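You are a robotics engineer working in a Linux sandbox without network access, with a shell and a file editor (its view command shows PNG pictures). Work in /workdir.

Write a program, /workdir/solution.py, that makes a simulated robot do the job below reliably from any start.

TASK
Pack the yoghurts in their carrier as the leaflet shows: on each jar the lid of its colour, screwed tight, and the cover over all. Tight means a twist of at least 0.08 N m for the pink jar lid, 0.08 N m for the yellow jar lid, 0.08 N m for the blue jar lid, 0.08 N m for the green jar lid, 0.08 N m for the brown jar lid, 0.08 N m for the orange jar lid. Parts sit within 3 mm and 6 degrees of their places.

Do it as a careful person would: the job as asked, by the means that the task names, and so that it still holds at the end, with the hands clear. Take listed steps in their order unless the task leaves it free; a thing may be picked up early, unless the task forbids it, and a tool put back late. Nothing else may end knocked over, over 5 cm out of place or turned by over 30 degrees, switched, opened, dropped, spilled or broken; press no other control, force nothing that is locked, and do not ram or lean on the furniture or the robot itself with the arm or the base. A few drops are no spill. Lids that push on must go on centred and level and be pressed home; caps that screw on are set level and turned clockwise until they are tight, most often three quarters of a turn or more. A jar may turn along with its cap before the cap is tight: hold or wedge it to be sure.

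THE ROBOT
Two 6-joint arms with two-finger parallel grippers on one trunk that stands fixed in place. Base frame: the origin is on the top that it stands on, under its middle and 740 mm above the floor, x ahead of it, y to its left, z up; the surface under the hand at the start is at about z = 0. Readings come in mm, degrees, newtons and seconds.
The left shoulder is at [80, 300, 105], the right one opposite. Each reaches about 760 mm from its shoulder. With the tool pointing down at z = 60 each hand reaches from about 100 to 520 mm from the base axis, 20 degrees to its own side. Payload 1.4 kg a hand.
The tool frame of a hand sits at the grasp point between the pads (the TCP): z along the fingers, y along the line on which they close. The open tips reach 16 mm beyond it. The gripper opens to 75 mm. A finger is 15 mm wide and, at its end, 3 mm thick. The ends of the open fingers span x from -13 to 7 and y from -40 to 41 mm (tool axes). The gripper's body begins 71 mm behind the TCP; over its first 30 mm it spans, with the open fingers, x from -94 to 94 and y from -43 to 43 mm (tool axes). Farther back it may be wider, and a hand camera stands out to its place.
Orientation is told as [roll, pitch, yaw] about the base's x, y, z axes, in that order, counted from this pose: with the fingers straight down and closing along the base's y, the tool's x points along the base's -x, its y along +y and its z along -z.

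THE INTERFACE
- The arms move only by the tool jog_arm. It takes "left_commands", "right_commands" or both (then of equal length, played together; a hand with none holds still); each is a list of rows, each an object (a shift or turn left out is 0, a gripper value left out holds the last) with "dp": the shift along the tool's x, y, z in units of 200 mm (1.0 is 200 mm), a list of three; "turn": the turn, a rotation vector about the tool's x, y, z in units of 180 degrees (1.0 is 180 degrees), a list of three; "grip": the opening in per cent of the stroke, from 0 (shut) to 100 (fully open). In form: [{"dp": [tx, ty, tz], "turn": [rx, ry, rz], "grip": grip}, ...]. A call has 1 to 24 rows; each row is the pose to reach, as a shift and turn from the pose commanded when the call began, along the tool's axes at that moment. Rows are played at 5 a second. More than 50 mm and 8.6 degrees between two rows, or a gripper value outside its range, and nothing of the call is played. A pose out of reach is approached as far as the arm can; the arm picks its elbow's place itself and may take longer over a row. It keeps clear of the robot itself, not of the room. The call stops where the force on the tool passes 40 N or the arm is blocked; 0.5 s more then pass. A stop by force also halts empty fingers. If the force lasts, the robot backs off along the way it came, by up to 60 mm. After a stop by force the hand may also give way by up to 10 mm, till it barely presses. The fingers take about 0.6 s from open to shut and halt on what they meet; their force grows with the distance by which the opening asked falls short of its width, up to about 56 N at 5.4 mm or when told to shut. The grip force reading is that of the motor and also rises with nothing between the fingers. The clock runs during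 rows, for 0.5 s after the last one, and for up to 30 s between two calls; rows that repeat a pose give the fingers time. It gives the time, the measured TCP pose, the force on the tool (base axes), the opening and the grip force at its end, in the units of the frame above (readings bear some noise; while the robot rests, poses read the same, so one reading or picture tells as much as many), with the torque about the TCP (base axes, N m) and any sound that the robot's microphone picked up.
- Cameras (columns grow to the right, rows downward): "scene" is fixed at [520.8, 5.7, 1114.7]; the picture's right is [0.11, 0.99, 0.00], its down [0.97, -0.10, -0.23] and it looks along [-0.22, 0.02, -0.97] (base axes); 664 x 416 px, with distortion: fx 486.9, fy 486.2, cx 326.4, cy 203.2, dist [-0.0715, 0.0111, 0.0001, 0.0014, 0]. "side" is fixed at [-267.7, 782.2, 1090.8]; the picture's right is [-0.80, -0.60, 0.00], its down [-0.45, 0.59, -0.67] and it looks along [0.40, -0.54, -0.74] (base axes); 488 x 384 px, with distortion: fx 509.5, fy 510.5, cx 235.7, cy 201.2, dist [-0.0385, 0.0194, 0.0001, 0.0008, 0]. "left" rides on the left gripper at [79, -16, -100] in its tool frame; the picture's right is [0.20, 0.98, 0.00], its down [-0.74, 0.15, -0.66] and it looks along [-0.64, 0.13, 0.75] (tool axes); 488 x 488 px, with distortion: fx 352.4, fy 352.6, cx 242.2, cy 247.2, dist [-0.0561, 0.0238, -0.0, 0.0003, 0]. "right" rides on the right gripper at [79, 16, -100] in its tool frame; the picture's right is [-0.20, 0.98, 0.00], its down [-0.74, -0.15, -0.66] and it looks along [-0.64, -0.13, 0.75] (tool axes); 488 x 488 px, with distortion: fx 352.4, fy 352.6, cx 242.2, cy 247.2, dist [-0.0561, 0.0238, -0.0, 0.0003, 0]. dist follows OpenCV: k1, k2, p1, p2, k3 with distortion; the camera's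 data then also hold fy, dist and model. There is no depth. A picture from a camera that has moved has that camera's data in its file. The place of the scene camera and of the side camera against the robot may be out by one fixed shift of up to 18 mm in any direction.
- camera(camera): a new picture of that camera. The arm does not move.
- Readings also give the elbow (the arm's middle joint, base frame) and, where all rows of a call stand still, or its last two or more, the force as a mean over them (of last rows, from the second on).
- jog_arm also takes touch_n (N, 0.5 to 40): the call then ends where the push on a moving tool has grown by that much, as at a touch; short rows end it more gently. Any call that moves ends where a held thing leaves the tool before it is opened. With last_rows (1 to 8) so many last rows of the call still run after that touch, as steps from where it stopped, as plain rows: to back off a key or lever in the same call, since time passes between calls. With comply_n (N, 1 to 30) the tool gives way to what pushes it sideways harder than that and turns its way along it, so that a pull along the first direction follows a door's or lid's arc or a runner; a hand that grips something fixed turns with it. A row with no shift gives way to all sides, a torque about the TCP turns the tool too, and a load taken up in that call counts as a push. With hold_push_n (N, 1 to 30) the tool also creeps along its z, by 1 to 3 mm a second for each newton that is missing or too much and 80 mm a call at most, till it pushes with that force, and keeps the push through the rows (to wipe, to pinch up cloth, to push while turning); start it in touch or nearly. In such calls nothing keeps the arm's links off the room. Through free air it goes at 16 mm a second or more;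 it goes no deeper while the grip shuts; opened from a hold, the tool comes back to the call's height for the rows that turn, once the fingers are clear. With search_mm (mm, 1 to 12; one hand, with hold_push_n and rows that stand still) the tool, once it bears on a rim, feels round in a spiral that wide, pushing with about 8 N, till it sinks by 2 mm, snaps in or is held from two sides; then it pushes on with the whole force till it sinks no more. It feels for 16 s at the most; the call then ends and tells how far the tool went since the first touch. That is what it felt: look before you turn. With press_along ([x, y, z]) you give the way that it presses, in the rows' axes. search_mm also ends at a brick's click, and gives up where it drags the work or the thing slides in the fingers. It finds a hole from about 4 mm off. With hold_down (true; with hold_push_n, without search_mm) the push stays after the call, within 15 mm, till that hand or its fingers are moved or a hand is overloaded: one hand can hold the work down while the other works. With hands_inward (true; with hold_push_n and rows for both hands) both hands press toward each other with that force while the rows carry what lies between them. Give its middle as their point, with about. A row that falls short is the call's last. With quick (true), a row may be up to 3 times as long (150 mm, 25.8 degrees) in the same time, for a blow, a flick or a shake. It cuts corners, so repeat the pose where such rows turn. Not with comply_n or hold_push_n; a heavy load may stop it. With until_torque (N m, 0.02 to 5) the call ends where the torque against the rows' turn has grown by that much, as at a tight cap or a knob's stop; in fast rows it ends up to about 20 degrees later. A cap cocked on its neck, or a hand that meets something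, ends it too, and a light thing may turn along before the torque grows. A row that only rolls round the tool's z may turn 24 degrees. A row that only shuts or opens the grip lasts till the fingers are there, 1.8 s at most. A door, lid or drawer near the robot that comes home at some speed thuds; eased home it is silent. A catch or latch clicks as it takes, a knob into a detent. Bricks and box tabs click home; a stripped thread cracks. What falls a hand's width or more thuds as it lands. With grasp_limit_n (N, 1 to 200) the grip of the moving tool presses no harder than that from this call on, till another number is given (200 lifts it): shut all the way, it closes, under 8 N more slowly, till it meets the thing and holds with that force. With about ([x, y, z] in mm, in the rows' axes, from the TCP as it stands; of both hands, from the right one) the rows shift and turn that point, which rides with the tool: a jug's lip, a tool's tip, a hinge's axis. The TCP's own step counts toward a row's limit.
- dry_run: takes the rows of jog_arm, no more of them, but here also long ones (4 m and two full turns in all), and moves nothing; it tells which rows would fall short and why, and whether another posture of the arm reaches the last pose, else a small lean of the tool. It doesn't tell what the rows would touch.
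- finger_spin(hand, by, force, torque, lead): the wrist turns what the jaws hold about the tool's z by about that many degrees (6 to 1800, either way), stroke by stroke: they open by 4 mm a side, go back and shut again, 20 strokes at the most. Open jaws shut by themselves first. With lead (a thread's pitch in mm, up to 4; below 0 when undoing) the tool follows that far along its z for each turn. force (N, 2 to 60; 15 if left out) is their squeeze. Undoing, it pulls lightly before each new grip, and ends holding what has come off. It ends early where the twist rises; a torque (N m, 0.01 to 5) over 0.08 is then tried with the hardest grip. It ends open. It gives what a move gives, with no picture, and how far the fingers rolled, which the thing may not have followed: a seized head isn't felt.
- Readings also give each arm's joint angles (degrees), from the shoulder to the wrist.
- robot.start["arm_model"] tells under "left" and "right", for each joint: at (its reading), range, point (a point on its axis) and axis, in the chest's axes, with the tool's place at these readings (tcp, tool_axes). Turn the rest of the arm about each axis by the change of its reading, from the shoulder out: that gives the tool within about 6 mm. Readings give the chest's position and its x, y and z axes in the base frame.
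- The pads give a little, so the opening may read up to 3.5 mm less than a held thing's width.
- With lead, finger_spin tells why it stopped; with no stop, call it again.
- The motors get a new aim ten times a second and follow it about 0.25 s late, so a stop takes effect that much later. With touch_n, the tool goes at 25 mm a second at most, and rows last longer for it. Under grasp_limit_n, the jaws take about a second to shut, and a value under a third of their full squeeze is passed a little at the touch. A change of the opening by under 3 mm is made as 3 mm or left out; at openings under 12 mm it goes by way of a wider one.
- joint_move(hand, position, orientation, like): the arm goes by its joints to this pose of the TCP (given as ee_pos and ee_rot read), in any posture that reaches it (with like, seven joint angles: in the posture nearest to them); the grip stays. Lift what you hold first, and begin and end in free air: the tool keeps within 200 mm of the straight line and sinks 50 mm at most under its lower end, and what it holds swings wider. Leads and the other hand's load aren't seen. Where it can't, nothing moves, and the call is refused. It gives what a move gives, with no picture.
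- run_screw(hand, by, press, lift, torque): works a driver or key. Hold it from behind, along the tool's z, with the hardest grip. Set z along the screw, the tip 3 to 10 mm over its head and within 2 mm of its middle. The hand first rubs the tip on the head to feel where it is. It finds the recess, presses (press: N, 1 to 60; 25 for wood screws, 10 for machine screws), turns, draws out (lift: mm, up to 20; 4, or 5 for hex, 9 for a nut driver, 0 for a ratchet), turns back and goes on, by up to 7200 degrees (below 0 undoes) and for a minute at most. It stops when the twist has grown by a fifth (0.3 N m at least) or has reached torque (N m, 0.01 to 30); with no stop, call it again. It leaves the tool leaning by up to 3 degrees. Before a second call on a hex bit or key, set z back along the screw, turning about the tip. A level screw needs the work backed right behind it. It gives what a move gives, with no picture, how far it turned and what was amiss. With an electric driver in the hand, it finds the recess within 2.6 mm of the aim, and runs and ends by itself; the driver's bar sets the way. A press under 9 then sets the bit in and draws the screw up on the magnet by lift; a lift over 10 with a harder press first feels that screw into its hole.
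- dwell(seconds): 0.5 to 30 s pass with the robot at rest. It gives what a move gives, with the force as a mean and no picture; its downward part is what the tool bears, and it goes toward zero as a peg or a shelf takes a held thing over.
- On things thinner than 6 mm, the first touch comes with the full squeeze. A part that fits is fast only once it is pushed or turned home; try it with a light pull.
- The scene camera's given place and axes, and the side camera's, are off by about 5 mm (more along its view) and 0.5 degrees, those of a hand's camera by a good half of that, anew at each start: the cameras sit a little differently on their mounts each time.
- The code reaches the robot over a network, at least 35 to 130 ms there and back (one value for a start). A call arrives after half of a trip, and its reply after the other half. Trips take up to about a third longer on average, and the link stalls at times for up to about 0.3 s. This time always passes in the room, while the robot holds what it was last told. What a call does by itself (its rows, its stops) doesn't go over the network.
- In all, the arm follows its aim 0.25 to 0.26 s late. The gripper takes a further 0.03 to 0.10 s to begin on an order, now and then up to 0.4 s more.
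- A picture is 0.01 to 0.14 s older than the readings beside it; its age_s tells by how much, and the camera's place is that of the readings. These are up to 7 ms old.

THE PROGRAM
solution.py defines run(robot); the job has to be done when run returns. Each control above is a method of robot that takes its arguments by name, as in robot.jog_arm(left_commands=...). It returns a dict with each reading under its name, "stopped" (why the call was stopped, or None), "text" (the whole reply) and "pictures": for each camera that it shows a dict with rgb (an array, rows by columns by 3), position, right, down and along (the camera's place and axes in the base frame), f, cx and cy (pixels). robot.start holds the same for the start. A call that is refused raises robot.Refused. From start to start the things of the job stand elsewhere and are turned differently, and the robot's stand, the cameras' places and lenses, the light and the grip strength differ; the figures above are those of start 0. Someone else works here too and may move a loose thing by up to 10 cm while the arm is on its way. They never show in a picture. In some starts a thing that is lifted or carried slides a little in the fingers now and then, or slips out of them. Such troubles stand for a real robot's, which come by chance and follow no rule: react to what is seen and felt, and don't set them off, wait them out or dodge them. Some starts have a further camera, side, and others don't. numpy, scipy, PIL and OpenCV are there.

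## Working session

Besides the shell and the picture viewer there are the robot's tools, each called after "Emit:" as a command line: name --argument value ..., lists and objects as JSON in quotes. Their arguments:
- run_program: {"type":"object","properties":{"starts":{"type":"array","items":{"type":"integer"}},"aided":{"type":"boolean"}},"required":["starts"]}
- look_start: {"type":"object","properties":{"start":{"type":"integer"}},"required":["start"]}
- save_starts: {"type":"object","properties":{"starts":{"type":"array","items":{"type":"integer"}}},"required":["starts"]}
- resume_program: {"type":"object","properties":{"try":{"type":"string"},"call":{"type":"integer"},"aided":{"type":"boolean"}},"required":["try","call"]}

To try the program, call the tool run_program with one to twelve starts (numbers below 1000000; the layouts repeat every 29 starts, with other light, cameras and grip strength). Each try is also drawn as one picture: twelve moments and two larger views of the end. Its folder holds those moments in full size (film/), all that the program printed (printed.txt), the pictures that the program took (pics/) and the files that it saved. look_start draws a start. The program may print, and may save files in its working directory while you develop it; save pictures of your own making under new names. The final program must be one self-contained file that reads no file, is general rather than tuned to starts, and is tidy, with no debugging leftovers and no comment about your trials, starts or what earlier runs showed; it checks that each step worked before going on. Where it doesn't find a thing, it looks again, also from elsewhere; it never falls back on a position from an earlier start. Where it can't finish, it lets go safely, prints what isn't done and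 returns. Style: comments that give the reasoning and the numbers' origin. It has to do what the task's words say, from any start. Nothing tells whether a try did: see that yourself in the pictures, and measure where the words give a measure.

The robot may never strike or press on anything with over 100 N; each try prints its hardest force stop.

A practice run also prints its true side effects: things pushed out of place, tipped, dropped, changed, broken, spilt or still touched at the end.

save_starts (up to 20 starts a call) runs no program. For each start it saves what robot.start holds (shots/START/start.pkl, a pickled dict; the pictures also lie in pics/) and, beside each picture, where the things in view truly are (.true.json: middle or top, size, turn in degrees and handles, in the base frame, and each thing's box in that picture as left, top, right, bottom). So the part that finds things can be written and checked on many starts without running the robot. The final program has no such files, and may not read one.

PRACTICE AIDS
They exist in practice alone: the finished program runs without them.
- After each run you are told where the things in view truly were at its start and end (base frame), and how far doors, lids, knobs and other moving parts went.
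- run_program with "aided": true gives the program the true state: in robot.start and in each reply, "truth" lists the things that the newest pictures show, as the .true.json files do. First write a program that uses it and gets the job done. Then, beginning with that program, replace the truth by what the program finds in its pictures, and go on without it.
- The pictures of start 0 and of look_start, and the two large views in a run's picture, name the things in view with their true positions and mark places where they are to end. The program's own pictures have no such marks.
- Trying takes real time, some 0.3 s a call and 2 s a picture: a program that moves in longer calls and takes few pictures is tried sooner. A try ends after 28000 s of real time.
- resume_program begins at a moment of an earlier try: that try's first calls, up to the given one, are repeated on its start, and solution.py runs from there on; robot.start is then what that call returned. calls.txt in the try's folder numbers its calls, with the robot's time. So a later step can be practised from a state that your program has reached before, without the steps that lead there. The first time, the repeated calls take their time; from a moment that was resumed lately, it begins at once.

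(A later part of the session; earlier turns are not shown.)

```bash
cd /workdir; cat src/80_pack.py
```

```text
# ---------------------------------------------------------------- doing the job

RIM = {'jar': 30., 'lid': 10.5, 'cover': 10.}   # how high over its seat each kind stands if it misses the opening
ENTRY = {'jar': 18., 'lid': 0., 'cover': -4.}   # the height first aimed at: the soft arm then pushes with 5 N at most
STUCK = {'jar': 25., 'lid': 7.5, 'cover': 4.}   # a lid that has gone over the neck rests on the thread, at 4.5
TIGHTENING = .15                                # N m; the task asks for 0.08, and the reading is rough
THREAD = 455.                                   # as measured, a lid gets tight after so many degrees
STROKE_ROW = 7.5
EMPTY = 6.                                      # fingers closer than this hold nothing


def thread_height(lid):
    return max(1 - lid.turned / THREAD, 0) * (LID_LOOSE - LID_TIGHT)


class Packer(Tracker):
    """Brings each thing to its seat, looking before every step and checking after it."""

    def seat(self, thing):
        return self.carrier.at @ seat_of(thing)

    def height(self, arm):
        """How high over its seat the held thing is."""
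        return (inv(self.seat(arm.held)) @ arm.tool @ arm.grip)[2, 3]

    def is_seated(self, thing, at):
        """A jar that is not home is off by a centimetre or more, and one on its head shows its band that much too
        low. If the cover is not home, a corner of it stands that much too high."""
        off = inv(self.seat(thing)) @ at
        if thing is self.cover:
            return norm(off[:2, 3]) < 7 and off[2, 3] + abs(off[2, :2]) @ COVER_HALF[:2] < 7
        return norm(off[:2, 3]) < 8 and abs(off[2, 3]) < 6 and tilt(off) < 8

    def check_surroundings(self, place):
        for thing in self.room.things:
            if thing.doubted and thing.at is not None and min(p.distance(place) for p in thing.prisms()) < 170:
                raise Trouble(f'the {thing.name} is not where it was')

    def check_carrier(self, view):
        if not self.track_carrier(view):
            self.carrier.doubt()
        if self.carrier.doubted:
            raise Trouble('the carrier is not where it was')

    def holder(self, thing):
        return next((arm for arm in self.arms if arm.held is thing), None)

    def check_hold(self, arm, squarely=True):
        """A thing that was taken askew, or has slid to its neck, can still be carried and set down."""
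        thing = arm.held
        if arm.width < EMPTY:
            raise Trouble(f'the {thing.name} is not in the hand')
        if not arm.holds_squarely and squarely:
            raise Trouble(f'the {thing.name} is not held squarely')
        if arm.holds_squarely and thing.askew(arm.grip) > 4:
            arm.grip = thing.squared(arm.grip)

    def release(self, arm, opening):
        thing, at = arm.held, arm.tool @ arm.grip
        arm.set_opening(opening)
        arm.held, thing.at = None, at

    def shut(self, arm, thing):
        grip = inv(arm.tool) @ thing.at
        arm.set_opening(0, grasp_limit_n=GRASPS[thing.kind].force)
        arm.held, arm.grip, thing.at = thing, shift(y=-grip[1, 3]) @ grip, None         # shutting has centred it
        if not arm.holds_squarely and (thing.askew(grip) < 5 or arm.width < 44):
            self.release(arm, opening_for(thing, grip))
            thing.doubted = thing.seat is None
            raise Trouble(f'the fingers did not shut on the {thing.name} as they should')
        self.check_hold(arm, False)

    def grasp(self, arm, thing, grasp):
        """Takes the hand from the standoff to its grasp and shuts it there."""
        tool = thing.at @ grasp
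        if np.isinf(way_costs(self.room, arm, thing, tool[None], BACKING_OUT[:2], opening_for(thing, inv(grasp)))[0]):
            raise Trouble(f'the way to the {thing.name} is not free')
        arm.steer(tool)
        self.shut(arm, thing)

    def take(self, arm, thing, grasp, views):
        self.travel(arm, arm.solve(thing.at @ grasp @ shift(z=-STANDOFF)), opening_for(thing, inv(grasp)))
        for leeway in 10, 5:
            before, views = thing.at, views + [self.shoot(arm)]
            if not self.track(thing, views) or norm((thing.at - before)[:3, 3]) > leeway:
                thing.doubt()
            self.check_surroundings(before[:3, 3])
            arm.steer(thing.at @ grasp @ shift(z=-30), 4)
        self.grasp(arm, thing, grasp)
        if thing is self.cover:
            arm.nudge(z=50, step=8)
        else:
            arm.nudge(z=12, step=6)
            arm.straight(arm.forward(arm.q_aim) @ shift(z=12 - STANDOFF))
        view = self.look_at_load(arm)
        if view and thing.kind == 'jar':
            arm.grip = inv(view.tool) @ self.weigh_mouth(thing, view.tool @ arm.grip, [view])

    def look_at_load(self, arm):
        """Gives the view, if it shows the held lid or jar well."""
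        self.check_hold(arm, False)
        view = None if arm.has_cover else self.shoot(arm)
        return view if view and self.track_held(view) else None

    def let_go(self, arm, opening):
        """Eases the strain in the soft arm first, or the hand would jump as it opens."""
        arm.held.doubts = 0
        arm.straight(arm.tool)
        self.release(arm, opening)
        arm.straight(arm.tool @ shift(z=-STANDOFF))

    def set_down(self, arm, at):
        thing = arm.held
        self.travel(arm, arm.solve(shift(z=8) @ at @ inv(arm.grip) @ shift(z=10 - STANDOFF)))
        self.look_at_load(arm)
        self.check_surroundings(at[:3, 3])
        arm.steer(shift(z=14) @ at @ inv(arm.grip))
        arm.nudge(z=-24 if thing.kind == 'jar' else -20, step=5)        # a jar's weight has to leave the arm too
        self.let_go(arm, opening_for(thing, arm.grip))
        thing.at = at

    def watch_cover(self, holder, guess):
        """The cover fills the picture of the hand that holds it, so the other arm looks at it and the carrier."""
        watcher = next(arm for arm in self.arms if arm is not holder)
        views = [] if watcher.parked else [self.shoot(watcher)]
        tried = []
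        for _ in range(3):
            for view in views or self.look_closely(self.seat(self.cover)[:3, 3], self.cover, tried, watcher):
                self.check_carrier(view)
                at = self.track_cover(view, guess, holder.tool if holder.held else None)
                if at is not None:
                    return at
                tried.append(view.at[:3, 3])
            views = []
        raise Trouble('the cover was not seen over the carrier')

    def look_at_work(self, arm):
        """One picture shows both the held thing and the carrier, so that the errors of the arm that takes it cancel."""
        self.check_hold(arm)
        if arm.has_cover:
            arm.grip = inv(arm.tool) @ self.watch_cover(arm, arm.tool @ arm.grip)
        else:
            view = self.shoot(arm)
            self.track_held(view)
            self.check_carrier(view)

    def over_seat(self, arm, turned, height):
        """The tool's pose when it holds its thing so high over the seat, and turned so far against it."""
        return self.seat(arm.held) @ shift(z=height) @ turn(2, turned) @ inv(arm.grip)

    def approach(self, arm, turned):
        """Brings the held thing over its seat, with a look at the carrier from a safe height first."""
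        hover = HOVER[arm.held.kind]
        lookouts = raised(arm.solve(self.over_seat(arm, turned, hover)), np.arange(2, 24, 2))
        good = (altitude(arm, lookouts, arm.load()) > SAFE_HEIGHT + 4) & (arm.slack(lookouts) > 0)
        self.travel(arm, lookouts[np.argmax(good)])
        self.look_at_work(arm)
        self.move(arm, arm.solve(self.over_seat(arm, turned, hover)))
        self.line_up(arm, turned, hover)

    def line_up(self, arm, turned, height):
        """What is left after this is small enough to be put right on the way down."""
        for _ in range(3):
            arm.settle(self.over_seat(arm, turned, height))
            self.look_at_work(arm)
            off = untwist(inv(self.over_seat(arm, turned, height) @ arm.grip) @ arm.tool @ arm.grip)
            if norm(off[:2]) < 3 and norm(off[3:]) < 2:
                return

    def sink(self, arm, turned, height):
        arm.glide([self.over_seat(arm, turned, z) for z in np.linspace(self.height(arm), height, 4)])

    def feel_round(self, arm):
        """Rubs the thing round on the rim. The circles are wide, as friction keeps it some 5 mm behind its aim."""
        share = np.arange(1, 49) / 48
        radius, way = 10 * np.sin(np.pi * share), 4 * 2 * np.pi * share
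        middle = pose(p=(arm.tool @ arm.grip)[:3, 3])
        moves = shift(radius * np.cos(way), radius * np.sin(way)) @ turn(2, .25 * radius * np.sin(2.5 * way))
        q = arm.solve(middle @ moves @ inv(middle) @ arm.forward(arm.q_aim))
        if np.isfinite(q).all():
            arm.follow_rows(arm.clamp(q))

    def insert(self, arm, turned):
        thing = arm.held
        self.sink(arm, turned, ENTRY[thing.kind])
        if self.height(arm) > STUCK[thing.kind]:
            self.feel_round(arm)
        if self.height(arm) > STUCK[thing.kind] and not arm.has_cover:
            raise Trouble(f'the {thing.name} stands on the rim')

    def seat_jar(self, arm, turned):
        jar = arm.held
        self.insert(arm, turned)
        arm.nudge(z=-self.height(arm) - 6, step=5)
        if self.height(arm) > 5:
            raise Trouble(f'the {jar.name} sticks in its pocket')
        self.let_go(arm, 62)
        view = self.shoot(arm)
        self.track_carrier(view)
        jar.at = self.seat(jar) @ turn(2, turned)
        if refit(jar, jar.at, [view], staying_near(jar.at, 1.5, 1), self.in_the_way(jar), (3, 2, 1))[1] < .4:
            jar.doubted = True
            raise Trouble(f'the {jar.name} is not seen in its pocket')
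        jar.seat = seat_of(jar)

    def seat_cover(self, arm, turned):
        self.insert(arm, turned)
        self.look_at_work(arm)
        if not self.is_seated(self.cover, arm.tool @ arm.grip):
            self.feel_round(arm)
            self.look_at_work(arm)
        if not self.is_seated(self.cover, arm.tool @ arm.grip):
            raise Trouble('the cover is not down on the carrier')
        self.let_go(arm, FULL_OPENING)
        self.cover.at = self.watch_cover(arm, self.cover.at)
        if not self.is_seated(self.cover, self.cover.at):
            raise Trouble('the cover did not stay down')
        self.cover.seat = seat_of(self.cover)

    def arc(self, arm, lid, start, angles):
        """Joint angles that take the tool from a pose clockwise round a lid's axis, as far as there is room."""
        seat = self.seat(lid)
        tools = seat @ turn(2, -angles) @ inv(seat) @ start
        q = arm.solve(tools)
        gap = self.room.clearance(arm, q, GRASPS['lid'].opening, ignore=[lid, self.jars[lid.colour]])
        return q[np.cumprod((gap > 0) & (arm.slack(arm.solve(tools @ shift(z=-STANDOFF))) > -1)) > 0]

    def stroke(self, arm):
        """The rows of a clockwise stroke. It aims 3 mm low, to push lightly and to follow the lid down its thread."""
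        seat = self.seat(arm.held)
        start = inv(seat) @ arm.tool
        start[:3, 3] -= (*(start @ arm.grip)[:2, 3], 3)
        return self.arc(arm, arm.held, seat @ start, STROKE_ROW * np.arange(1, 25))

    def swing_back(self, arm):
        """Opens the fingers, goes back round the lid and takes it again."""
        lid, grasp = arm.held, inv(arm.grip)
        middle = inv(self.seat(lid)) @ arm.tool @ arm.grip
        expected = thread_height(lid)
        lid.at = self.seat(lid) @ shift(z=np.clip(middle[2, 3], expected - 2, expected + 2)) @ turn(2, heading(middle))
        count = int(np.clip((THREAD - lid.turned + 60) / STROKE_ROW, 8, 24))
        q = self.arc(arm, lid, lid.at @ grasp, -STROKE_ROW * np.arange(1, count + 1))
        arm.held = None
        arm.set_opening(GRASPS['lid'].opening)
        if len(q) < 4:
            raise Trouble(f'there is no room to turn the {lid.name}')
        lid.at = lid.at @ turn(2, STROKE_ROW * len(q))
        arm.follow_rows(q)
        arm.steer(lid.at @ grasp, 2.5)
        self.shut(arm, lid)

    def tighten(self, arm):
        """Turns the lid until it stalls twice in a row. The wrist's friction can feign one stop, and a lid that
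        stalls well before the thread's end has to do so again in a fresh grip."""
        lid, stalls = arm.held, 0
        for _ in range(24):
            if len(self.stroke(arm)) < 4 or stalls > 1:
                self.swing_back(arm)
            q, before = self.stroke(arm), arm.tool
            if not len(q):
                break
            stopped = arm.play(q, until_torque=TIGHTENING)
            angle = wrap(-heading(arm.tool @ inv(before)) - 90, 360) + 90
            lid.turned += angle
            self.check_hold(arm)
            stalls = 0 if not stopped or 'torque' not in stopped else stalls + 1 if angle < 12 else 1
            if stalls > (1 if lid.turned > THREAD - 50 else 3):
                lid.tight = True
                return self.let_go(arm, GRASPS['lid'].opening)
            if lid.turned > 2 * THREAD:
                lid.seat, lid.turned = None, 0.
                raise Trouble(f'the {lid.name} does not catch on its thread')
        raise Trouble(f'the {lid.name} does not get tight')

    def seat_lid(self, arm, turned):
        self.insert(arm, turned)
        arm.held.seat = seat_of(arm.held)
        self.tighten(arm)

    def regrip_lid(self, lid):
        """Takes a lid that is on its jar in the way that allows the longest stroke."""
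        options, grasps = [], GRASPS['lid']
        for arm in self.arms:
            costs = way_costs(self.room, arm, lid, variants(lid, self.seat(lid)[None], grasps.poses)[0], BACKING_OUT,
                              grasps.opening)
            costs += grasps.costs[:, None] + 4 * crowding(stroke_steps(costs), 12) + arm.parked
            grasp, turned = np.unravel_index(np.argmin(costs), costs.shape)
            options.append((costs.min(), arm, variants(lid, pose()[None], grasps.poses)[0, grasp, turned]))
        _, arm, grasp = min(options, key=lambda option: option[0])
        self.travel(arm, arm.solve(self.seat(lid) @ grasp @ shift(z=-STANDOFF)), grasps.opening)
        self.check_carrier(self.shoot(arm))
        lid.at = self.seat(lid) @ shift(z=thread_height(lid))
        self.grasp(arm, lid, grasp)
        return arm

    def fetch(self, plan):
        """Takes a thing from where it lies, after a look by the arm that is to take it and from another side."""
        thing = plan.thing
        arm, grasp = plan.pick() or (None, None)
        camera = [] if arm is None else [(thing.at @ grasp @ shift(z=-STANDOFF) @ told_eye(arm.side))[:3, 3]]
        views = self.locate(thing, arm, camera)
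        choice = plan.pick()
        if choice is not None:
            self.take(choice[0], thing, choice[1], views)
        return choice and choice[0]

    def deliver(self, arm, plan, may_pack):
        thing, choice = arm.held, plan.place(arm, may_pack and arm.holds_squarely)
        if choice is None:
            raise Trouble(f'there is no place for the {thing.name}')
        packs, at = choice
        if not packs:
            return self.set_down(arm, at)
        turned = heading(inv(self.seat(thing)) @ at)
        self.approach(arm, turned)
        {'jar': self.seat_jar, 'lid': self.seat_lid, 'cover': self.seat_cover}[thing.kind](arm, turned)

    def make_room(self, thing, setbacks):
        """Sets aside a loose thing without which this one could be taken."""
        loose = [other for other in self.room.things if other not in (thing, self.carrier) and other.seat is None
                 and other.at is not None and norm((other.at - thing.at)[:3, 3]) < 260]
        for other in sorted(loose, key=lambda other: norm((other.at - thing.at)[:3, 3])):
            at, other.at = other.at, None
            helps = Plan(self.room, thing, self.seat(thing)).pick()
            other.at = at
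            plan = Plan(self.room, other, None, setbacks, thing.at[:3, 3])
            if helps and plan.pick() and self.fetch(plan):
                return self.deliver(self.holder(other), plan, False)
        raise Trouble(f'there is no way to take the {thing.name}')

    def empty_hands(self, setbacks, but=None):
        for arm in self.arms:
            if arm.held not in (None, but):
                self.deliver(arm, Plan(self.room, arm.held, None, setbacks), False)

    def back_off(self, arm):
        """After trouble the hand rises. It first lets go of a lid that is on its thread, which would take the jar
        along, and opens if it has lost its load."""
        thing = arm.held
        if thing and thing.seat is not None:
            self.release(arm, GRASPS[thing.kind].opening)
        elif thing:
            arm.set_opening(0, grasp_limit_n=GRASPS[thing.kind].force)
            if arm.width < EMPTY:
                self.release(arm, 40)
                thing.at[2, 3], thing.doubted, thing.evidence = min(thing.at[2, 3], 60), True, 0.
        start, shares = arm.tool, np.array([.3, .6, 1])
        if altitude(arm, arm.q, arm.load()) < SAFE_HEIGHT:
            for up, back in ([(68, 0)] if arm.has_cover else []) + (
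                    [(40, 0), (25, 20), (0, 40)] if arm.held else [(0, 45), (20, 25), (30, 0)]):
                q = arm.solve(shift(z=up * shares) @ start @ shift(z=-back * shares))
                if (arm.slack(q) > 0).all():
                    return arm.play(arm.rows_along([arm.q_aim, arm.solve(start), *q], 12))

    def persist(self, step, done, attempts):
        """Repeats a step, which is told the number of setbacks so far, until something is done."""
        setbacks = 0
        for _ in range(attempts):
            if done():
                break
            try:
                step(setbacks)
            except Trouble as trouble:
                print(trouble)
                setbacks += 1
                for arm in self.arms:
                    self.back_off(arm)

    def advance(self, thing, setbacks):
        """Does whatever comes next on a thing's way into the carrier."""
        self.review()
        self.empty_hands(setbacks, but=thing)
        if thing.seat is not None:
            return self.tighten(self.regrip_lid(thing))
        arm = self.holder(thing)
        if not arm and thing.at is None:
            self.locate(thing)
        if not arm and thing.kind != 'lid' and self.is_seated(thing, thing.at):
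            thing.seat = seat_of(thing)
            return
        plan = Plan(self.room, thing, self.seat(thing), setbacks)
        thing.misses = thing.misses + 1 if arm else 0
        arm = arm or self.fetch(plan)
        if not arm:
            return self.make_room(thing, setbacks)
        self.deliver(arm, plan, thing.misses < (6 if arm.has_cover else 3))        # then a fresh grip may help

    def pack(self, thing):
        self.persist(lambda setbacks: self.advance(thing, setbacks), lambda: thing.done, 14)
        self.carrier.doubts = 0

    def pack_all(self):
        """In the leaflet's order: the jars, their lids, the cover. What fails gets a second chance before the next
        stage, as it may be easier once its neighbours are gone."""
        for stage in self.jars, self.lids:
            for thing in 2 * list(stage.values()):
                if not thing.done and (stage is self.jars or self.jars[thing.colour].done):
                    self.pack(thing)
        if all(lid.done for lid in self.lids.values()):
            self.pack(self.cover)

    def finish(self):
        """Leaves the hands empty and out of the way."""
        self.persist(self.empty_hands, lambda: len(self.free_arms()) == len(self.arms), 6)
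        for arm in self.free_arms():
            self.persist(lambda _: self.park(arm), lambda: arm.parked, 3)


def run(robot):
    packer = Packer(robot)
    packer.persist(lambda _: packer.survey(), lambda: packer.room.board is not None, 2)
    if packer.room.board is not None:
        packer.pack_all()
    packer.finish()
    undone = [thing.name for thing in (*packer.jars.values(), *packer.lids.values(), packer.cover) if not thing.done]
    print('Not done: ' + ', '.join(undone) if undone else 'All is packed.')
```

```bash
cd /workdir; cat src/60_plan.py src/70_look.py
```

```text
# ---------------------------------------------------------------- choosing grasps and regrasps

STANDOFF = 55.                                  # a hand comes and goes along its fingers, from and to this far back
LID_TIGHT, LID_LOOSE = 32.5, 37.                # the height of a lid's middle over its jar's, as measured
JAR_SEAT = POCKET_FLOOR + JAR_HALF[2]
REGRASP = 2.                                    # what setting a thing down and taking it anew costs
MAKESHIFT = REGRASP + 2.                        # and so with a grasp that is askew or shallow


def by_the_tips(pitch, depth):
    """Tool poses, pitched about the closing line, that have the origin between the pads and the tips' lowest
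    corner so far below it."""
    angle = np.radians(pitch)
    return turn(1, pitch) @ pose(DOWN) @ shift(-1.5, 0, (depth - 5.5 * abs(np.sin(angle))) / np.cos(angle) - 16)


class Grasps:
    """The ways to hold a kind of thing: tool poses in its frame, each of which may be turned by its period."""

    def __init__(self, poses, costs, opening, force):
        self.poses, self.costs, self.opening, self.force = poses, costs, opening, force


def jar_grasps():
    """By two flat sides, at any pitch. High up the fingers clear the carrier; near the middle the weight twists
    least. The camera should see the band from the side."""
    pitch, height = combinations(np.arange(-135, 136, 15), (16, 4))
    poses = shift(z=height) @ turn(1, pitch) @ pose(DOWN)
    sideways = abs(unit(carry(poses, np.array([[79., 0, -100]]))[:, 0] - BAND_Z * UP)[:, 0])
    costs = 1.5 * crowding(sideways, .55) + np.sin(np.radians(pitch)) ** 2 * (.6 + height / 50)
    return Grasps(poses, costs, 68., 30.)


def lid_grasps():
    pitch = np.arange(-60, 41, 10)
    return Grasps(by_the_tips(pitch, 5.5), (pitch / 45) ** 2, 66., 15.)


def cover_grasps():
    """Across the bar or along it, pitched no more than leaves the camera and the fingers over the cover's top."""
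    pitch, yaw = combinations(np.arange(-42, 31, 6), (0, 90))
    return Grasps(COVER_BAR.at @ turn(2, yaw) @ by_the_tips(pitch, 7.5), (pitch / 45) ** 2 + yaw / 200, 75., 30.)


def makeshift_jar_grasps():
    """Askew to its sides, over its corners, anywhere along it or by the tips only: the pads' friction holds it."""
    roll, skew, pitch, height, back = combinations(np.arange(-30, 46, 15), np.arange(-24, 25, 12),
                                                   np.arange(-150, 151, 15), (16, 4, -10, -22), (0, 9))
    poses = shift(z=height) @ turn(2, roll) @ turn(0, skew) @ turn(1, pitch) @ pose(DOWN) @ shift(z=-back)
    play = gaps(place_balls(poses, hand_balls(1, FULL_OPENING)), SHAPES['jar']).min(1)
    costs = (2 * crowding(play, 12) + (skew / 24) ** 2 + .5 * abs(np.sin(np.radians(2 * roll))) +
             (height / 30) ** 2 + back / 12)
    return Grasps(poses[play > 4], costs[play > 4], FULL_OPENING, 30.)


def makeshift_lid_grasps():
    """Askew by less than the 18 degrees of its diagonal, over which it would flip."""
    skew, pitch = combinations(np.arange(-12, 13, 6), np.arange(-70, 71, 10))
    return Grasps(turn(0, skew) @ by_the_tips(pitch, 5.5), (pitch / 50) ** 2 + (skew / 12) ** 2, 66., 15.)


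GRASPS = {'jar': jar_grasps(), 'lid': lid_grasps(), 'cover': cover_grasps()}
MAKESHIFTS = {'jar': makeshift_jar_grasps(), 'lid': makeshift_lid_grasps(), 'cover': GRASPS['cover']}


def opening_for(thing, grip):
    return (GRASPS if thing.askew(grip) < 5 else MAKESHIFTS)[thing.kind].opening


def seat_of(thing):
    """Where a thing belongs, in the carrier's frame."""
    if thing.kind == 'cover':
        return shift(z=LEDGE + COVER_HALF[2])
    return shift(*POCKETS[thing.colour], JAR_SEAT + (LID_TIGHT if thing.kind == 'lid' else 0))


def variants(thing, places, grasps):
    """Tool poses by place, grasp and turn of the thing."""
    turns = turn(2, np.arange(0, 360, PERIODS[thing.kind]))
    return places[:, None, None] @ (turns @ grasps[:, None])


# How high over its seat each kind is lined up: a centimetre over the carrier, the jar's mouth or the lids.
HOVER = {'jar': 41., 'lid': 22., 'cover': 68.}
BACKING_OUT = (0, 0), (0, 25), (0, STANDOFF)


def way_costs(room, arm, thing, tools, stations, opening):
    """How awkward each tool pose is, with the stations (so far up, so far back) on the way to it; inf if it won't do."""
    flat = tools.reshape(-1, 4, 4)
    costs, alive = np.zeros(len(flat)), np.flatnonzero(flat[:, 2, 2] < -.45)
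    for up, back in stations:
        q = arm.solve(shift(z=up) @ flat[alive] @ shift(z=-back))
        gap = room.clearance(arm, q, opening, ignore=[thing], grasping=True)
        costs[alive] = np.maximum(costs[alive], 3 * crowding(gap, 14) + 1.5 * crowding(arm.slack(q), 9))
        alive = alive[gap > 1.5]
    result = np.full(len(flat), np.inf)
    result[alive] = costs[alive]
    return result.reshape(tools.shape[:-2])


def stroke_steps(costs):
    """For each turn of a lid's grasp, by how many further steps it can be turned clockwise."""
    ahead = np.array([np.roll(costs, k, -1) < 2 for k in range(1, 13)])
    return np.cumprod(ahead, 0).sum(0)


def seat_costs(room, arm, thing, seat, grasps):
    """Costs by grasp and turn of packing a thing. A lid must be turned by a sixth at least before it is let go."""
    tools = variants(thing, seat[None], grasps)[0]
    hover = HOVER[thing.kind]
    costs = way_costs(room, arm, thing, tools, (*BACKING_OUT, (hover / 2, 0), (hover + 4, 0)),
                      62. if thing.kind == 'jar' else GRASPS[thing.kind].opening)
    if thing.kind == 'lid':
        steps = stroke_steps(way_costs(room, arm, thing, tools, BACKING_OUT, GRASPS['lid'].opening))
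        costs += np.where(steps >= 4, 2 * crowding(steps, 10), np.inf)
    return costs


def free_places(room, thing):
    """Poses in which the thing could rest on the board or the table, at a number of well spread spots."""
    spots = np.array(combinations(np.arange(165., 520, 12.5), np.arange(-380., 381, 12.5), [0.])).T
    spots = spots[np.all([norm((spots - arm.base)[:, :2]) > 190 for arm in room.arms], 0)]
    spots[:, 2], to_rim = room.floor_under(spots)
    others = room.fixtures() + [prism for other in room.things if other is not thing and other.at is not None
                                for prism in other.prisms()]
    radius = {'jar': 46, 'lid': 26, 'cover': 75}[thing.kind]
    space = np.min([prism.distance(spots + 8 * UP) for prism in others], 0) - radius
    good = (space > 15) & (to_rim > radius) & ((spots[:, 2] > 0) | (thing.kind != 'cover'))
    spots, worth, chosen = spots[good], np.minimum(space[good], 70), []
    while len(chosen) < 22 and worth.max(initial=0) > 0:
        chosen.append(spots[np.argmax(worth)])
        worth[norm(spots - chosen[-1]) < 55] = 0
    if thing.kind == 'jar':
        rests = np.r_[shift(z=JAR_HALF[2]) @ turn(2, np.arange(0, 90, 18)),
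                      shift(z=JAR_HALF[0]) @ turn(2, np.arange(0, 360, 24)) @ turn(1, 90),
                      shift(z=JAR_HALF[2]) @ turn(2, [0, 45]) @ turn(1, 180)]       # only if it is held that way up
    else:
        rests = shift(z=[LID_HALF]) if thing.kind == 'lid' else shift(z=COVER_HALF[2]) @ turn(2, np.arange(0, 180, 15))
    places = (pose(p=np.reshape(chosen, (-1, 1, 3))) @ rests).reshape(-1, 4, 4)
    return places[gaps(place_balls(places, BALLS[thing.kind]), others).min(1, initial=AMPLE) > 12]


class Plan:
    """The cheapest way for a thing to its seat, by up to two stops on the table. A jar that lies or leans has to be
    stood up in steps, and what one arm can take only the other may be able to pack.

    Without a seat, the thing only has to get away from a place. After a setback, chance shuffles the costs."""

    def __init__(self, room, thing, seat, setbacks=0, away_from=(0, 0, 1000)):
        self.room, self.thing, self.seat, self.away_from = room, thing, seat, away_from
        self.grasps = GRASPS[thing.kind]
        self.random, self.doubt = np.random.default_rng(setbacks), min(.6 * setbacks, 3)
        self.places = self.values = self.by_stop = None
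        self.direct = np.full((len(room.arms), len(self.grasps.poses)), np.inf)
        if seat is not None:
            self.direct = np.array([seat_costs(room, arm, thing, seat, self.grasps.poses).min(-1) for arm in room.arms])

    def costs(self, arm, places, grasps, opening):
        return way_costs(self.room, arm, self.thing, variants(self.thing, places, grasps), BACKING_OUT, opening)

    def shuffled(self, costs):
        return costs + self.doubt * self.random.random(costs.shape)

    def weigh_stops(self):
        """What remains to be paid after each possible stop, and for each arm and grasp by way of the best one."""
        if self.places is None:
            self.places = free_places(self.room, self.thing)
            costs = np.array([self.costs(arm, self.places, self.grasps.poses, self.grasps.opening).min(-1)
                              for arm in self.room.arms])
            onward = self.direct
            for _ in range(2):
                if self.seat is None:
                    onward = 8 * crowding(norm(self.places[:, :3, 3] - self.away_from), 300)[:, None]
                    self.values = (costs + onward).min((0, 2))
                else:
                    self.values = (costs + (onward + self.grasps.costs)[:, None]).min((0, 2)) + REGRASP
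                self.by_stop = (costs + self.values[:, None]).min(1, initial=np.inf)
                onward = np.minimum(self.direct, self.by_stop)

    def stop_costs(self, arm, grip):
        """Costs by stop and turn for a thing in this grip. A stop that leads nowhere still beats none."""
        self.weigh_stops()
        costs = self.costs(arm, self.places, inv(grip)[None], opening_for(self.thing, grip))[:, 0]
        return costs + np.minimum(self.values, 50)[:, None]

    def costs_here(self, grasps):
        """Costs by arm, grasp and turn of taking the thing where it lies."""
        costs = [self.costs(arm, self.thing.at[None], grasps.poses, grasps.opening)[0] for arm in self.room.arms]
        return np.array(costs) + grasps.costs[:, None]

    def cheapest(self, costs, grasps):
        """The few cheapest choices: cost, arm and grasp."""
        costs = self.shuffled(costs)
        order = np.unravel_index(np.argsort(costs, None)[:min(np.isfinite(costs).sum(), 15)], costs.shape)
        return [(costs[k, grasp, turned], self.room.arms[k], turn(2, PERIODS[self.thing.kind] * turned) @ grasps.poses[grasp])
                for k, grasp, turned in zip(*order)]

    def pick(self):
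        """The arm and its grasp, or None."""
        here = self.costs_here(self.grasps)
        total = here + self.direct[..., None]
        if total.min() > here.min() + REGRASP + .5:
            self.weigh_stops()
            total = here + np.minimum(self.direct, self.by_stop)[..., None]
        choices = self.cheapest(total, self.grasps)
        if total.min() + self.doubt > MAKESHIFT + 1:
            makeshifts = MAKESHIFTS[self.thing.kind]
            choices += [(cost + MAKESHIFT - REGRASP + self.stop_costs(arm, inv(grasp)).min(initial=np.inf), arm, grasp)
                        for cost, arm, grasp in self.cheapest(self.costs_here(makeshifts), makeshifts)]
        for cost, arm, grasp in sorted(choices, key=lambda choice: choice[0]):
            if np.isfinite(cost) and (norm(self.thing.at[:2, 3] - arm.base[:2]) > 260 or arm.would_go(
                    self.thing.at @ grasp @ shift(z=[-STANDOFF, -25, 3]), opening_for(self.thing, inv(grasp)))):
                return arm, grasp
        return None

    def place(self, arm, may_pack=True):
        """Whether the held thing goes to its seat, and the pose that it is to get; None if there is no place."""
        options, period = [], PERIODS[self.thing.kind]
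        if may_pack and self.seat is not None:
            costs = self.shuffled(seat_costs(self.room, arm, self.thing, self.seat, inv(arm.grip)[None])[0])
            options.append((costs.min(), True, self.seat @ turn(2, period * np.argmin(costs))))
        if not options or options[0][0] > REGRASP + .5 + self.doubt:
            costs = self.shuffled(self.stop_costs(arm, arm.grip))
            if costs.size:
                stop, turned = np.unravel_index(np.argmin(costs), costs.shape)
                options.append((costs.min(), False, self.places[stop] @ turn(2, period * turned)))
        cost, packs, at = min(options, key=lambda option: option[0], default=(np.inf, False, None))
        return (packs, at) if np.isfinite(cost) else None


# ---------------------------------------------------------------- moving about and looking

class Observer:
    """Moves the arms through free air and keeps the room up to date with what their cameras see."""

    def __init__(self, robot):
        self.link, self.room = Link(robot), Room()
        self.arms = self.room.arms = [Arm(self.link, 'left'), Arm(self.link, 'right')]
        self.carrier, self.cover = Thing('carrier'), Thing('cover')
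        self.jars = {colour: Thing('jar', colour) for colour in POCKETS}
        self.lids = {colour: Thing('lid', colour) for colour in POCKETS}
        self.room.things = [self.carrier, self.cover, *self.jars.values(), *self.lids.values()]
        self.lens = {}                          # for each arm a view that stands for any taken with open fingers
        self.sightings = []

    def free_arms(self):
        return [arm for arm in self.arms if not arm.held]

    def shoot(self, arm):
        picture = self.link.call('camera', camera=arm.name)['pictures'][arm.name]
        blockers = [prism for other in self.arms for prism in (other.trunk(other.q) if other is arm else other.prisms(other.q))]
        view = View(arm, picture, blockers)
        self.notice(view)
        return view

    def travel(self, arm, q, opening=None):
        """Takes an arm to these joint angles, after the other one has made way."""
        for other in self.arms:
            if other is not arm:
                self.park(other)
        self.move(arm, q, opening)

    def move(self, arm, q, opening=None):
        if np.isnan(q).any():
            raise Trouble(f'a pose is out of the {arm.name} arm\'s reach')
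        path = route(self.room, arm, arm.clamp(q), max(arm.width, opening or 0))
        if path is None:
            raise Trouble(f'the {arm.name} arm has no free way')
        arm.follow(path[1:], 30. if arm.held else 40., opening)
        arm.find_aim()

    def park(self, arm):
        if not arm.parked and not arm.has_cover:
            self.move(arm, PARKED)

    def viewpoints(self, arm, targets, distances):
        """Joint angles from which the arm can safely look at one of the targets, with a cost for each."""
        q = arm.solve(np.concatenate([sweet_poses(arm, target, distances) for target in targets]))
        q = q[arm.slack(q) > 1]
        q = q[altitude(arm, q) > SAFE_HEIGHT]
        gap = self.room.clearance(arm, q, FULL_OPENING)
        return q[gap > 14], (crowding(gap, AMPLE) + .3 * crowding(arm.slack(q), 8))[gap > 14]

    def in_sight(self, arm, q, points, ignore=()):
        """For each row of joint angles and each point: whether it would show, and the way from it to the camera."""
        lens = self.lens[arm]
        tool, shoulder, elbow = skeleton(arm.base, q)[:3]
        camera = tool @ lens.eye
        roomy = lens.cached('roomy', lambda: cv2.erode(lens.free, np.ones((21, 21))))
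        shows = sample(roomy, lens.pixels(carry(inv(camera), points))) > .5
        way = camera[:, None, :3, 3] - points
        row, point = np.nonzero(shows)
        steps = np.minimum([20, 40, 65, 95, 130, 170, 220, 280], norm(way[row, point])[:, None])
        probes = points[point, None] + unit(way[row, point])[:, None] * steps[..., None]
        offset, upper = probes - shoulder[row, None], unit(elbow - shoulder)[row, None]
        along = np.clip((offset * upper).sum(-1, keepdims=True), 0, UPPER_ARM)
        balls = np.concatenate([probes, np.zeros(probes.shape[:-1] + (1,))], -1)
        clear = gaps(balls, self.room.obstacles(arm, ignore) + arm.pedestal()) > 6
        shows[row, point] = (clear & (norm(offset - along * upper) > 55)).all(1)
        return shows, way

    def look_from(self, arm, q, cost):
        """A view from the cheapest of these joint angles that the arm can get to."""
        for k in np.argsort(cost)[:4]:
            try:
                self.travel(arm, q[k], FULL_OPENING)
            except Trouble as trouble:
                print(trouble)
                continue
            return self.shoot(arm)
        return None

    def wake(self):
        """The hands start just over the things, so they first rise."""
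        for arm in self.arms:
            self.lens[arm] = self.shoot(arm)
            arm.follow([arm.q + [0, -14, 0, 0, 0, 0]], opening=FULL_OPENING)
            arm.find_aim()

    def note_carrier(self, view, search=True):
        at = see_carrier(view, self.carrier.at, search=search) if view else None
        if at is not None:
            self.sightings.append((view, inv(view.at) @ at))
            self.carrier.at = at
        return at is not None

    def recalibrate(self, views=()):
        self.carrier.at = calibrate(self.arms, self.sightings)
        for arm in self.arms:
            arm.landmark = self.carrier.at
        for view in (*self.lens.values(), *views):
            view.update()

    def find_carrier(self, arm):
        for x, y in (360, 30), (470, 60), (340, -130), (340, 190), (240, 20), (480, -150), (480, 220):
            q, cost = self.viewpoints(arm, [(x, y, 48)], (320, 380))
            slant = angle_between(arm.forward(q)[:, :3, 3] - (x, y, 48), UP)
            if self.note_carrier(self.look_from(arm, q, cost + (slant / 25) ** 2 + (norm(q - arm.q) / 150) ** 2)):
                return True
        return False

    def calibrate_on_carrier(self):
        """Views of the carrier with the wrist turned every way tell the joints' offsets from the camera's."""
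        views = []
        for arm in self.arms:
            if self.carrier.at is None and not self.find_carrier(arm):
                continue
            for lean, roll, distance, slant in ((0, 0, 300, 36), (0, 85, 230, 24), (35, 30, 220, 45),
                                                (0, 0, 220, 60), (-35, -30, 220, 45), (0, -85, 230, 24)):
                top = carry(self.carrier.at, CARRIER_TOP * UP[None])
                q, cost = self.viewpoints(arm, top, (200, 230, 260, 300, 360))
                way = (arm.forward(q) @ told_eye(arm.side))[:, :3, 3] - top
                cost += (((q[:, 4] - lean) / 14) ** 2 + ((q[:, 5] - roll) / 30) ** 2 +
                         ((norm(way) - distance) / 60) ** 2 + ((angle_between(way, UP) - slant) / 20) ** 2)
                views.append(self.look_from(arm, q, cost))
                if not self.note_carrier(views[-1]):
                    self.find_carrier(arm)
        if len(self.sightings) < 4:
            raise Trouble('the carrier was not found')
        views = [view for view in views if view]
        self.recalibrate(views)
        return views

    def sweep(self, cells, looks=1.6, earlier=()):
        """Takes a few views in which each of the cells shows about so many times, and yields them one by one."""
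        def worth(arm, q):
            shows, way = self.in_sight(arm, q, cells)
            slant = np.interp(angle_between(way, UP), (10, 28, 48, 68), (.4, 1, 1, 0))      # bands show from the side
            return shows * np.minimum(1, 340 / norm(way)) ** 2 * slant

        need = np.full(len(cells), looks)
        for view in earlier:
            need -= .5 * worth(view.arm, (view.q_read + view.arm.offsets)[None])[0]
        random, pool = np.random.default_rng(len(self.sightings) + int(self.link.readings['time'])), []
        for arm in self.free_arms():
            own = cells[norm((cells - arm.base)[:, :2]) < 620]
            if len(own):
                targets = own[random.permutation(len(own))[:40]]
                q, cost = self.viewpoints(arm, targets, (220, 290, 350, 410))
                picked = random.permutation(len(q))[:900]
                pool += zip([arm] * len(picked), q[picked], 1 / (1 + .3 * cost[picked]), worth(arm, q[picked]))
        chosen = []
        while pool and len(chosen) < 20:
            need = np.maximum(need, 0)
            gains = [share * (np.minimum(seen, need) * need).sum() for _, _, share, seen in pool]
            if max(gains) < min(2.5, .1 * len(cells)):
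                break
            chosen.append(pool.pop(int(np.argmax(gains))))
            need -= chosen[-1][3]
        for arm in sorted(self.arms, key=lambda a: -abs(a.q - PARKED).max()):
            todo = [q for owner, q, _, _ in chosen if owner is arm]
            while todo:
                q = todo.pop(int(np.argmin([norm(q - arm.q) for q in todo])))
                view = self.look_from(arm, q[None], [0])
                if view:
                    yield view

    def table_cells(self):
        x, y = combinations(np.arange(90, 601, 42.5), np.arange(-420, 461, 40))
        return np.c_[x, y, np.full(len(x), 25.)]
```

```bash
cd /workdir; cat src/75_track.py
```

```text
# ---------------------------------------------------------------- knowing where the things are

class Tracker(Observer):
    """Finds the things, and checks in every picture that they are still where they were."""

    def in_the_way(self, *but):
        """Prisms round the things that may hide something, a little lean so that they spare their own edges."""
        prisms = [prism for thing in self.room.things if thing.at is not None and thing not in but
                  for prism in thing.prisms(less=2.5)]
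        return prisms + [prism for arm in self.arms if arm.held not in but for prism in arm.load_prisms(arm.q)]

    def survey(self):
        self.wake()
        views = self.calibrate_on_carrier()
        for view in self.sweep(self.table_cells(), earlier=list(views)):
            views.append(view)
            self.note_carrier(view, search=False)
        self.recalibrate(views)
        self.sightings.clear()
        self.room.board = see_board(views)
        self.room.leaflets, self.room.wall = see_fixtures(views, self.room.board)
        self.find([thing for thing in self.room.things if thing.at is None], views)

    def resting(self, thing, at):
        """A prior for a thing that seems to stand flat, or None. Only on the board's rim is a slight tilt real."""
        floor, to_rim = (value[0] for value in self.room.floor_under(at[None, :3, 3]))
        height = floor + {'jar': JAR_HALF[2], 'lid': LID_HALF, 'cover': COVER_HALF[2]}[thing.kind]
        if tilt(at) > (14 if to_rim > 36 else 8) or at[2, 3] > height + 14:
            return None
        spread = 2.5 if to_rim > 6 else 12
        return lambda poses: np.c_[np.degrees(poses[:, :2, 2]), (poses[:, 2, 3] - height) / spread]

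    def track(self, thing, views):
        """Updates a loose thing's pose, if the last of these views shows it about where it was."""
        prisms = self.in_the_way(thing)
        at, share = refit(thing, thing.at, views, self.resting(thing, thing.at), prisms)
        if share > .45:
            thing.at, thing.doubted = thing.alike(at, thing.at), False
        return share > .45

    def packed(self):
        return [thing for thing in self.room.things if thing.seat is not None]

    def laden_outline(self, at, view):
        """What is packed hides some of the carrier's edges, but has edges of its own."""
        parts = [edges for thing in self.packed() for edges in moved_edges(outline_of(thing), at, thing.seat, view)]
        for edges in parts:
            edges.weight *= .5
        return carrier_outline(at, view) + parts

    def put_carrier(self, at):
        self.carrier.at = at
        for thing in self.packed():
            thing.at = at @ thing.seat

    def track_carrier(self, view):
        """Refines the carrier's pose from whatever shows of it, and tells whether nothing speaks against it.

        From one posture to the next an arm finds it within 1.5 mm and half a degree of the same place."""
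        arm = view.arm
        self.put_carrier(arm.landmark)
        at, support = snap(arm.landmark, [view], self.laden_outline, (7, 5, 3, 2, 2),
                           staying_near(arm.landmark, 1.5, .5), self.in_the_way(self.carrier, self.cover))
        on_steps, seen = support[0]
        if on_steps < .45 * (seen - 15):
            return False
        self.put_carrier(at)
        arm.landmark = arm.landmark @ twist(untwist(inv(arm.landmark) @ at) * on_steps / (on_steps + 100))
        return True

    def search_carrier(self, view):
        """Looks for the carrier anywhere in a view, and tells whether it is there."""
        at = see_carrier(view, view.arm.landmark, True, outline=self.laden_outline, prisms=lambda at: [
            prism for thing in self.packed() for prism in thing.prisms(at @ thing.seat, 2.5)])
        if at is None:
            return False
        moved = untwist(inv(view.arm.landmark) @ at)
        if norm(moved[:2]) > 3 or abs(moved[5]) > 1:
            for arm in self.arms:
                arm.landmark = arm.landmark @ shift(*moved[:2]) @ turn(2, moved[5])
        self.put_carrier(view.arm.landmark)
        self.carrier.doubted = False
        return True

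    def track_held(self, view):
        """Updates the pose of the held lid or jar in the hand, where it may have slid or swung between the pads."""
        arm, thing = view.arm, view.arm.held
        across, play = (thing.side_held(arm.grip), 1.5) if arm.holds_squarely else (arm.grip[1, :3], 8)

        def colour_at(grips, loops):
            return np.array(loops[thing.kind].overlap(loop_pose(thing, view.tool @ grips), view, thing.colour))

        def fit(grip, reaches):
            def between_pads(poses):
                now = inv(view.tool) @ poses
                return np.c_[now[:, 1, 3] / 1.5, np.degrees(now[:, 1, :3] - across) / play,
                             (now[:, :3, 3] - grip[:3, 3]) / 5, np.degrees(now[:, :3, 2] - grip[:3, 2]) / 5]

            at, share = refit(thing, view.tool @ grip, [view], between_pads, reaches=reaches, held=True)
            shown, coloured = colour_at(inv(view.tool) @ at, SIDES)
            return share * coloured / (shown + 30), inv(view.tool) @ at

        worth, grip = fit(arm.grip, (3, 2, 1.5, 1, 1))
        if worth < .65:
            slips = np.array(combinations(*[np.arange(-21, 22, 3)] * 2, np.arange(-40, 41, 8)))
            grips = shift(slips[0], 0, slips[1]) @ pose(p=arm.grip[:3, 3]) @ turn(1, slips[2]) @ pose(arm.grip[:3, :3])
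            nearer = norm(arm.grip[:3, 3] - view.eye[:3, 3]) / norm(grips[:, :3, 3] - view.eye[:3, 3])
            gain = nearer ** 2 * ([-.5, 1] @ (colour_at(grips, SIDES) + colour_at(grips, LOOPS)))
            gain -= [1, 1, .25] @ slips ** 2 / 12
            worth += .03
            for count in range(24):
                best = np.argmax(gain)
                gain[[1, 1, .2] @ (slips - slips[:, [best]]) ** 2 < 50] = -np.inf
                worth, grip = max((worth, grip), fit(grips[best], (4, 3, 2, 1, 1)), key=lambda fit: fit[0])
                if worth > .72 - count / 200:
                    break
        if norm(untwist(inv(grip) @ arm.grip)[:5]) > 3:         # the prior has held it back
            worth, grip = max((worth - .05, grip), fit(grip, (3, 2, 1, 1)), key=lambda fit: fit[0])
        if worth > .5:
            arm.grip = thing.alike(grip, arm.grip)
        self.worth = worth
        return worth > .5

    def track_cover(self, view, guess, swing_axis=None):
        """The pose of the cover over the carrier, or None. The guess rests on the other arm's calibration, and
        the cover may have swung between that arm's pads."""
        def fit(start):
            at, support = snap(start, [view], hovering_outline, (10, 7, 4, 2.5, 1.5, 1.5), staying_near(start, 4, 1.5),
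                               self.in_the_way(self.cover))
            return support[0, 0] / (support[0, 1] + 6), at

        share, at = fit(guess)
        if share < .65 and swing_axis is not None:
            swings = swing_axis @ shift(*combinations((-10, 0, 10), [0], (0, 7))) @ turn(1, np.c_[[-12, -6, 0, 6, 12]])
            fits = [fit(start) for start in (swings @ inv(swing_axis) @ guess).reshape(-1, 4, 4)]
            share, at = max([(share + .05, at)] + fits, key=lambda fit: fit[0])
        return at if share > .45 else None

    def notice(self, view):
        """Doubts the things that should show plainly in this view and don't."""
        for thing in self.room.things if self.room.board is not None else ():
            if thing.at is None or thing.seat is not None or thing.doubted or thing.doubts > 1:
                continue
            if norm(thing.at[:3, 3] - view.at[:3, 3]) > 400:
                continue
            prisms = self.in_the_way(thing)
            if thing.kind in LOOPS:
                at, loop = loop_pose(thing, thing.at), LOOPS[thing.kind]
                shown, coloured = loop.overlap(at, view, thing.colour)
                gone = shown > 450 and coloured < .2 * shown and not hidden(view, carry(at, loop.ring[::4]), prisms).any()
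            else:
                outline = cover_outline if thing is self.cover else carrier_outline
                on_steps, seen = snap(thing.at, [view], outline, (5, 3, 1.5), level_prior(2), prisms)[1][0]
                gone = seen > (50 if thing is self.cover else 120) and on_steps < .4 * seen
            if gone:
                thing.doubt()

    def look_closely(self, place, thing, unlike=(), arm=None):
        """A view of a thing at a place, from a side unlike the given camera positions, by this arm if it can."""
        large = thing.kind not in LOOPS
        points = sunflower(12) * 125 + np.outer(np.resize([-35, 35], 12), UP) if large else sunflower(12) * 42
        points = place + np.r_[np.zeros((1, 3)), points]
        axis = UP if thing.at is None else thing.at[:3, 2]
        options = []
        for candidate in self.free_arms():
            q, cost = self.viewpoints(candidate, [place], (260, 310, 360) if large else (180, 215, 250, 300, 360))
            if len(q):
                shows, way = self.in_sight(candidate, q, points, [thing])
                cost += 10 * (1 - shows.mean(1)) + (norm(way[:, 0]) / (260 if large else 170)) ** 2
                cost += 4 * crowding(np.sin(np.radians(angle_between(way[:, 0], axis))), .7)
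                cost += sum(3 * crowding(angle_between(way[:, 0], camera - place), 45) for camera in unlike)
                options.append((candidate, q, cost + (norm(q - candidate.q) / 200) ** 2 + 2 * (candidate is not arm)))
        for option in sorted(options, key=lambda option: option[2].min()):
            view = self.look_from(*option)
            if view:
                return [view]
        return []

    def look_twice(self, place, thing, arm=None):
        views = self.look_closely(place, thing, arm=arm)
        return views + self.look_closely(place, thing, [view.at[:3, 3] for view in views], arm)

    def weigh_mouth(self, jar, at, views):
        """The pose with the mouth at the end that all looks so far speak for. A good look is worth about 0.06."""
        jar.evidence = min(jar.evidence + mouth_up(jar.colour, loop_pose(jar, at), views) * min(len(views), 2), .3)
        at, jar.evidence = at if jar.evidence >= 0 else upended(at), abs(jar.evidence)
        return at

    def accept(self, thing, worth, at, views):
        if worth <= .35:
            return False
        if thing is not self.cover:
            views = best_views(views, at[:3, 3], thing.colour)
        if thing.kind == 'jar':
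            along = 0 if thing.at is None else thing.at[:3, 2] @ at[:3, 2]
            if abs(along) < .85:
                thing.evidence = .1 * (tilt(at) < 65)
            at = self.weigh_mouth(thing, upended(at) if along <= -.85 else at, views)
        thing.at = at
        self.track(thing, views)
        thing.doubted = worth < .5
        return True

    def identify(self, things, views):
        """Finds these things in the views. Places that have a missing colour but no clear shape get a closer look."""
        if self.cover in things:
            self.accept(self.cover, *see_cover(views, self.room, self.carrier.at), views[-1:])
        unclear = []
        for colour in POCKETS:
            pair = self.lids[colour], self.jars[colour]

            def missing():
                return [thing for thing in pair if thing in things and thing.at is None]

            def known():
                return [thing for thing in pair if thing.at is not None]

            for place in colour_places(views, colour, self.room, known) if missing() else ():
                worth, at, thing = max(((*find_pot(thing, place, views), thing) for thing in missing()),
                                       key=lambda fit: fit[0])
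                if not self.accept(thing, worth, at, views):
                    unclear.append((place, pair))
                if not missing():
                    break
        for place, pair in unclear:
            missing = [thing for thing in pair if thing in things and thing.at is None]
            close = self.look_twice(place, missing[0]) if missing else []
            known = [thing for thing in pair if thing.at is not None]
            for place in colour_places(close, pair[0].colour, self.room, lambda: known):
                worth, at, thing = max(((*find_pot(thing, place, close), thing) for thing in missing),
                                       key=lambda fit: fit[0])
                if self.accept(thing, worth, at, close):
                    break

    def find(self, things, views=(), near=None):
        """Looks for things: in the given views, near a place, and then all over the table, twice."""
        for thing in things:
            thing.at, thing.doubted = None, False
        cells = self.table_cells()
        areas = [cells, cells] if near is None else [cells[norm((cells - near)[:, :2]) < 150], cells, cells]
        views = list(views)
        while True:
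            if views:
                self.identify([thing for thing in things if thing.at is None], views)
            if not areas or all(thing.at is not None for thing in things):
                return
            views = list(self.sweep(areas.pop(0), 2.))

    def find_carrier_again(self):
        tried = []
        for way in 0, 0, 100, 100, 100:
            place = self.carrier.at[:3, 3] + way * rot(2, 120 * len(tried))[:, 0]
            for view in self.look_closely(place, self.carrier, tried):
                if self.search_carrier(view):
                    return
                tried.append(view.at[:3, 3])
        raise Trouble('the carrier was not found again')

    def locate(self, thing, arm=None, unlike=()):
        """Makes sure of a loose thing's pose by looking at it anew, and gives the views that show it."""
        for _ in range(2):
            if thing.at is None:
                self.find([thing])
            if thing.at is None:
                break
            before = thing.at
            views = self.look_closely(before[:3, 3], thing, unlike, arm)
            sure = views and not thing.doubted and (thing.kind != 'jar' or tilt(before) < 30)
            if sure and self.track(thing, views) and norm(untwist(inv(before) @ thing.at)) < 9:
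                return views
            views += self.look_closely(before[:3, 3], thing, [view.at[:3, 3] for view in views], arm)
            if views:
                fit = fit_cover(before, views) if thing is self.cover else find_pot(thing, before[:3, 3], views)
                if self.accept(thing, *fit, views):
                    thing.doubted = False
                    thing.doubts *= norm((thing.at - before)[:3, 3]) < 15
                    return views
            self.find([thing], views, before[:3, 3])
        raise Trouble(f'the {thing.name} was not found')

    def review(self):
        """Looks after the things that are in doubt."""
        for thing in self.room.things:
            if thing.doubted and thing is self.carrier:
                self.find_carrier_again()
            elif thing.doubted and thing.at is not None:
                self.locate(thing)
```

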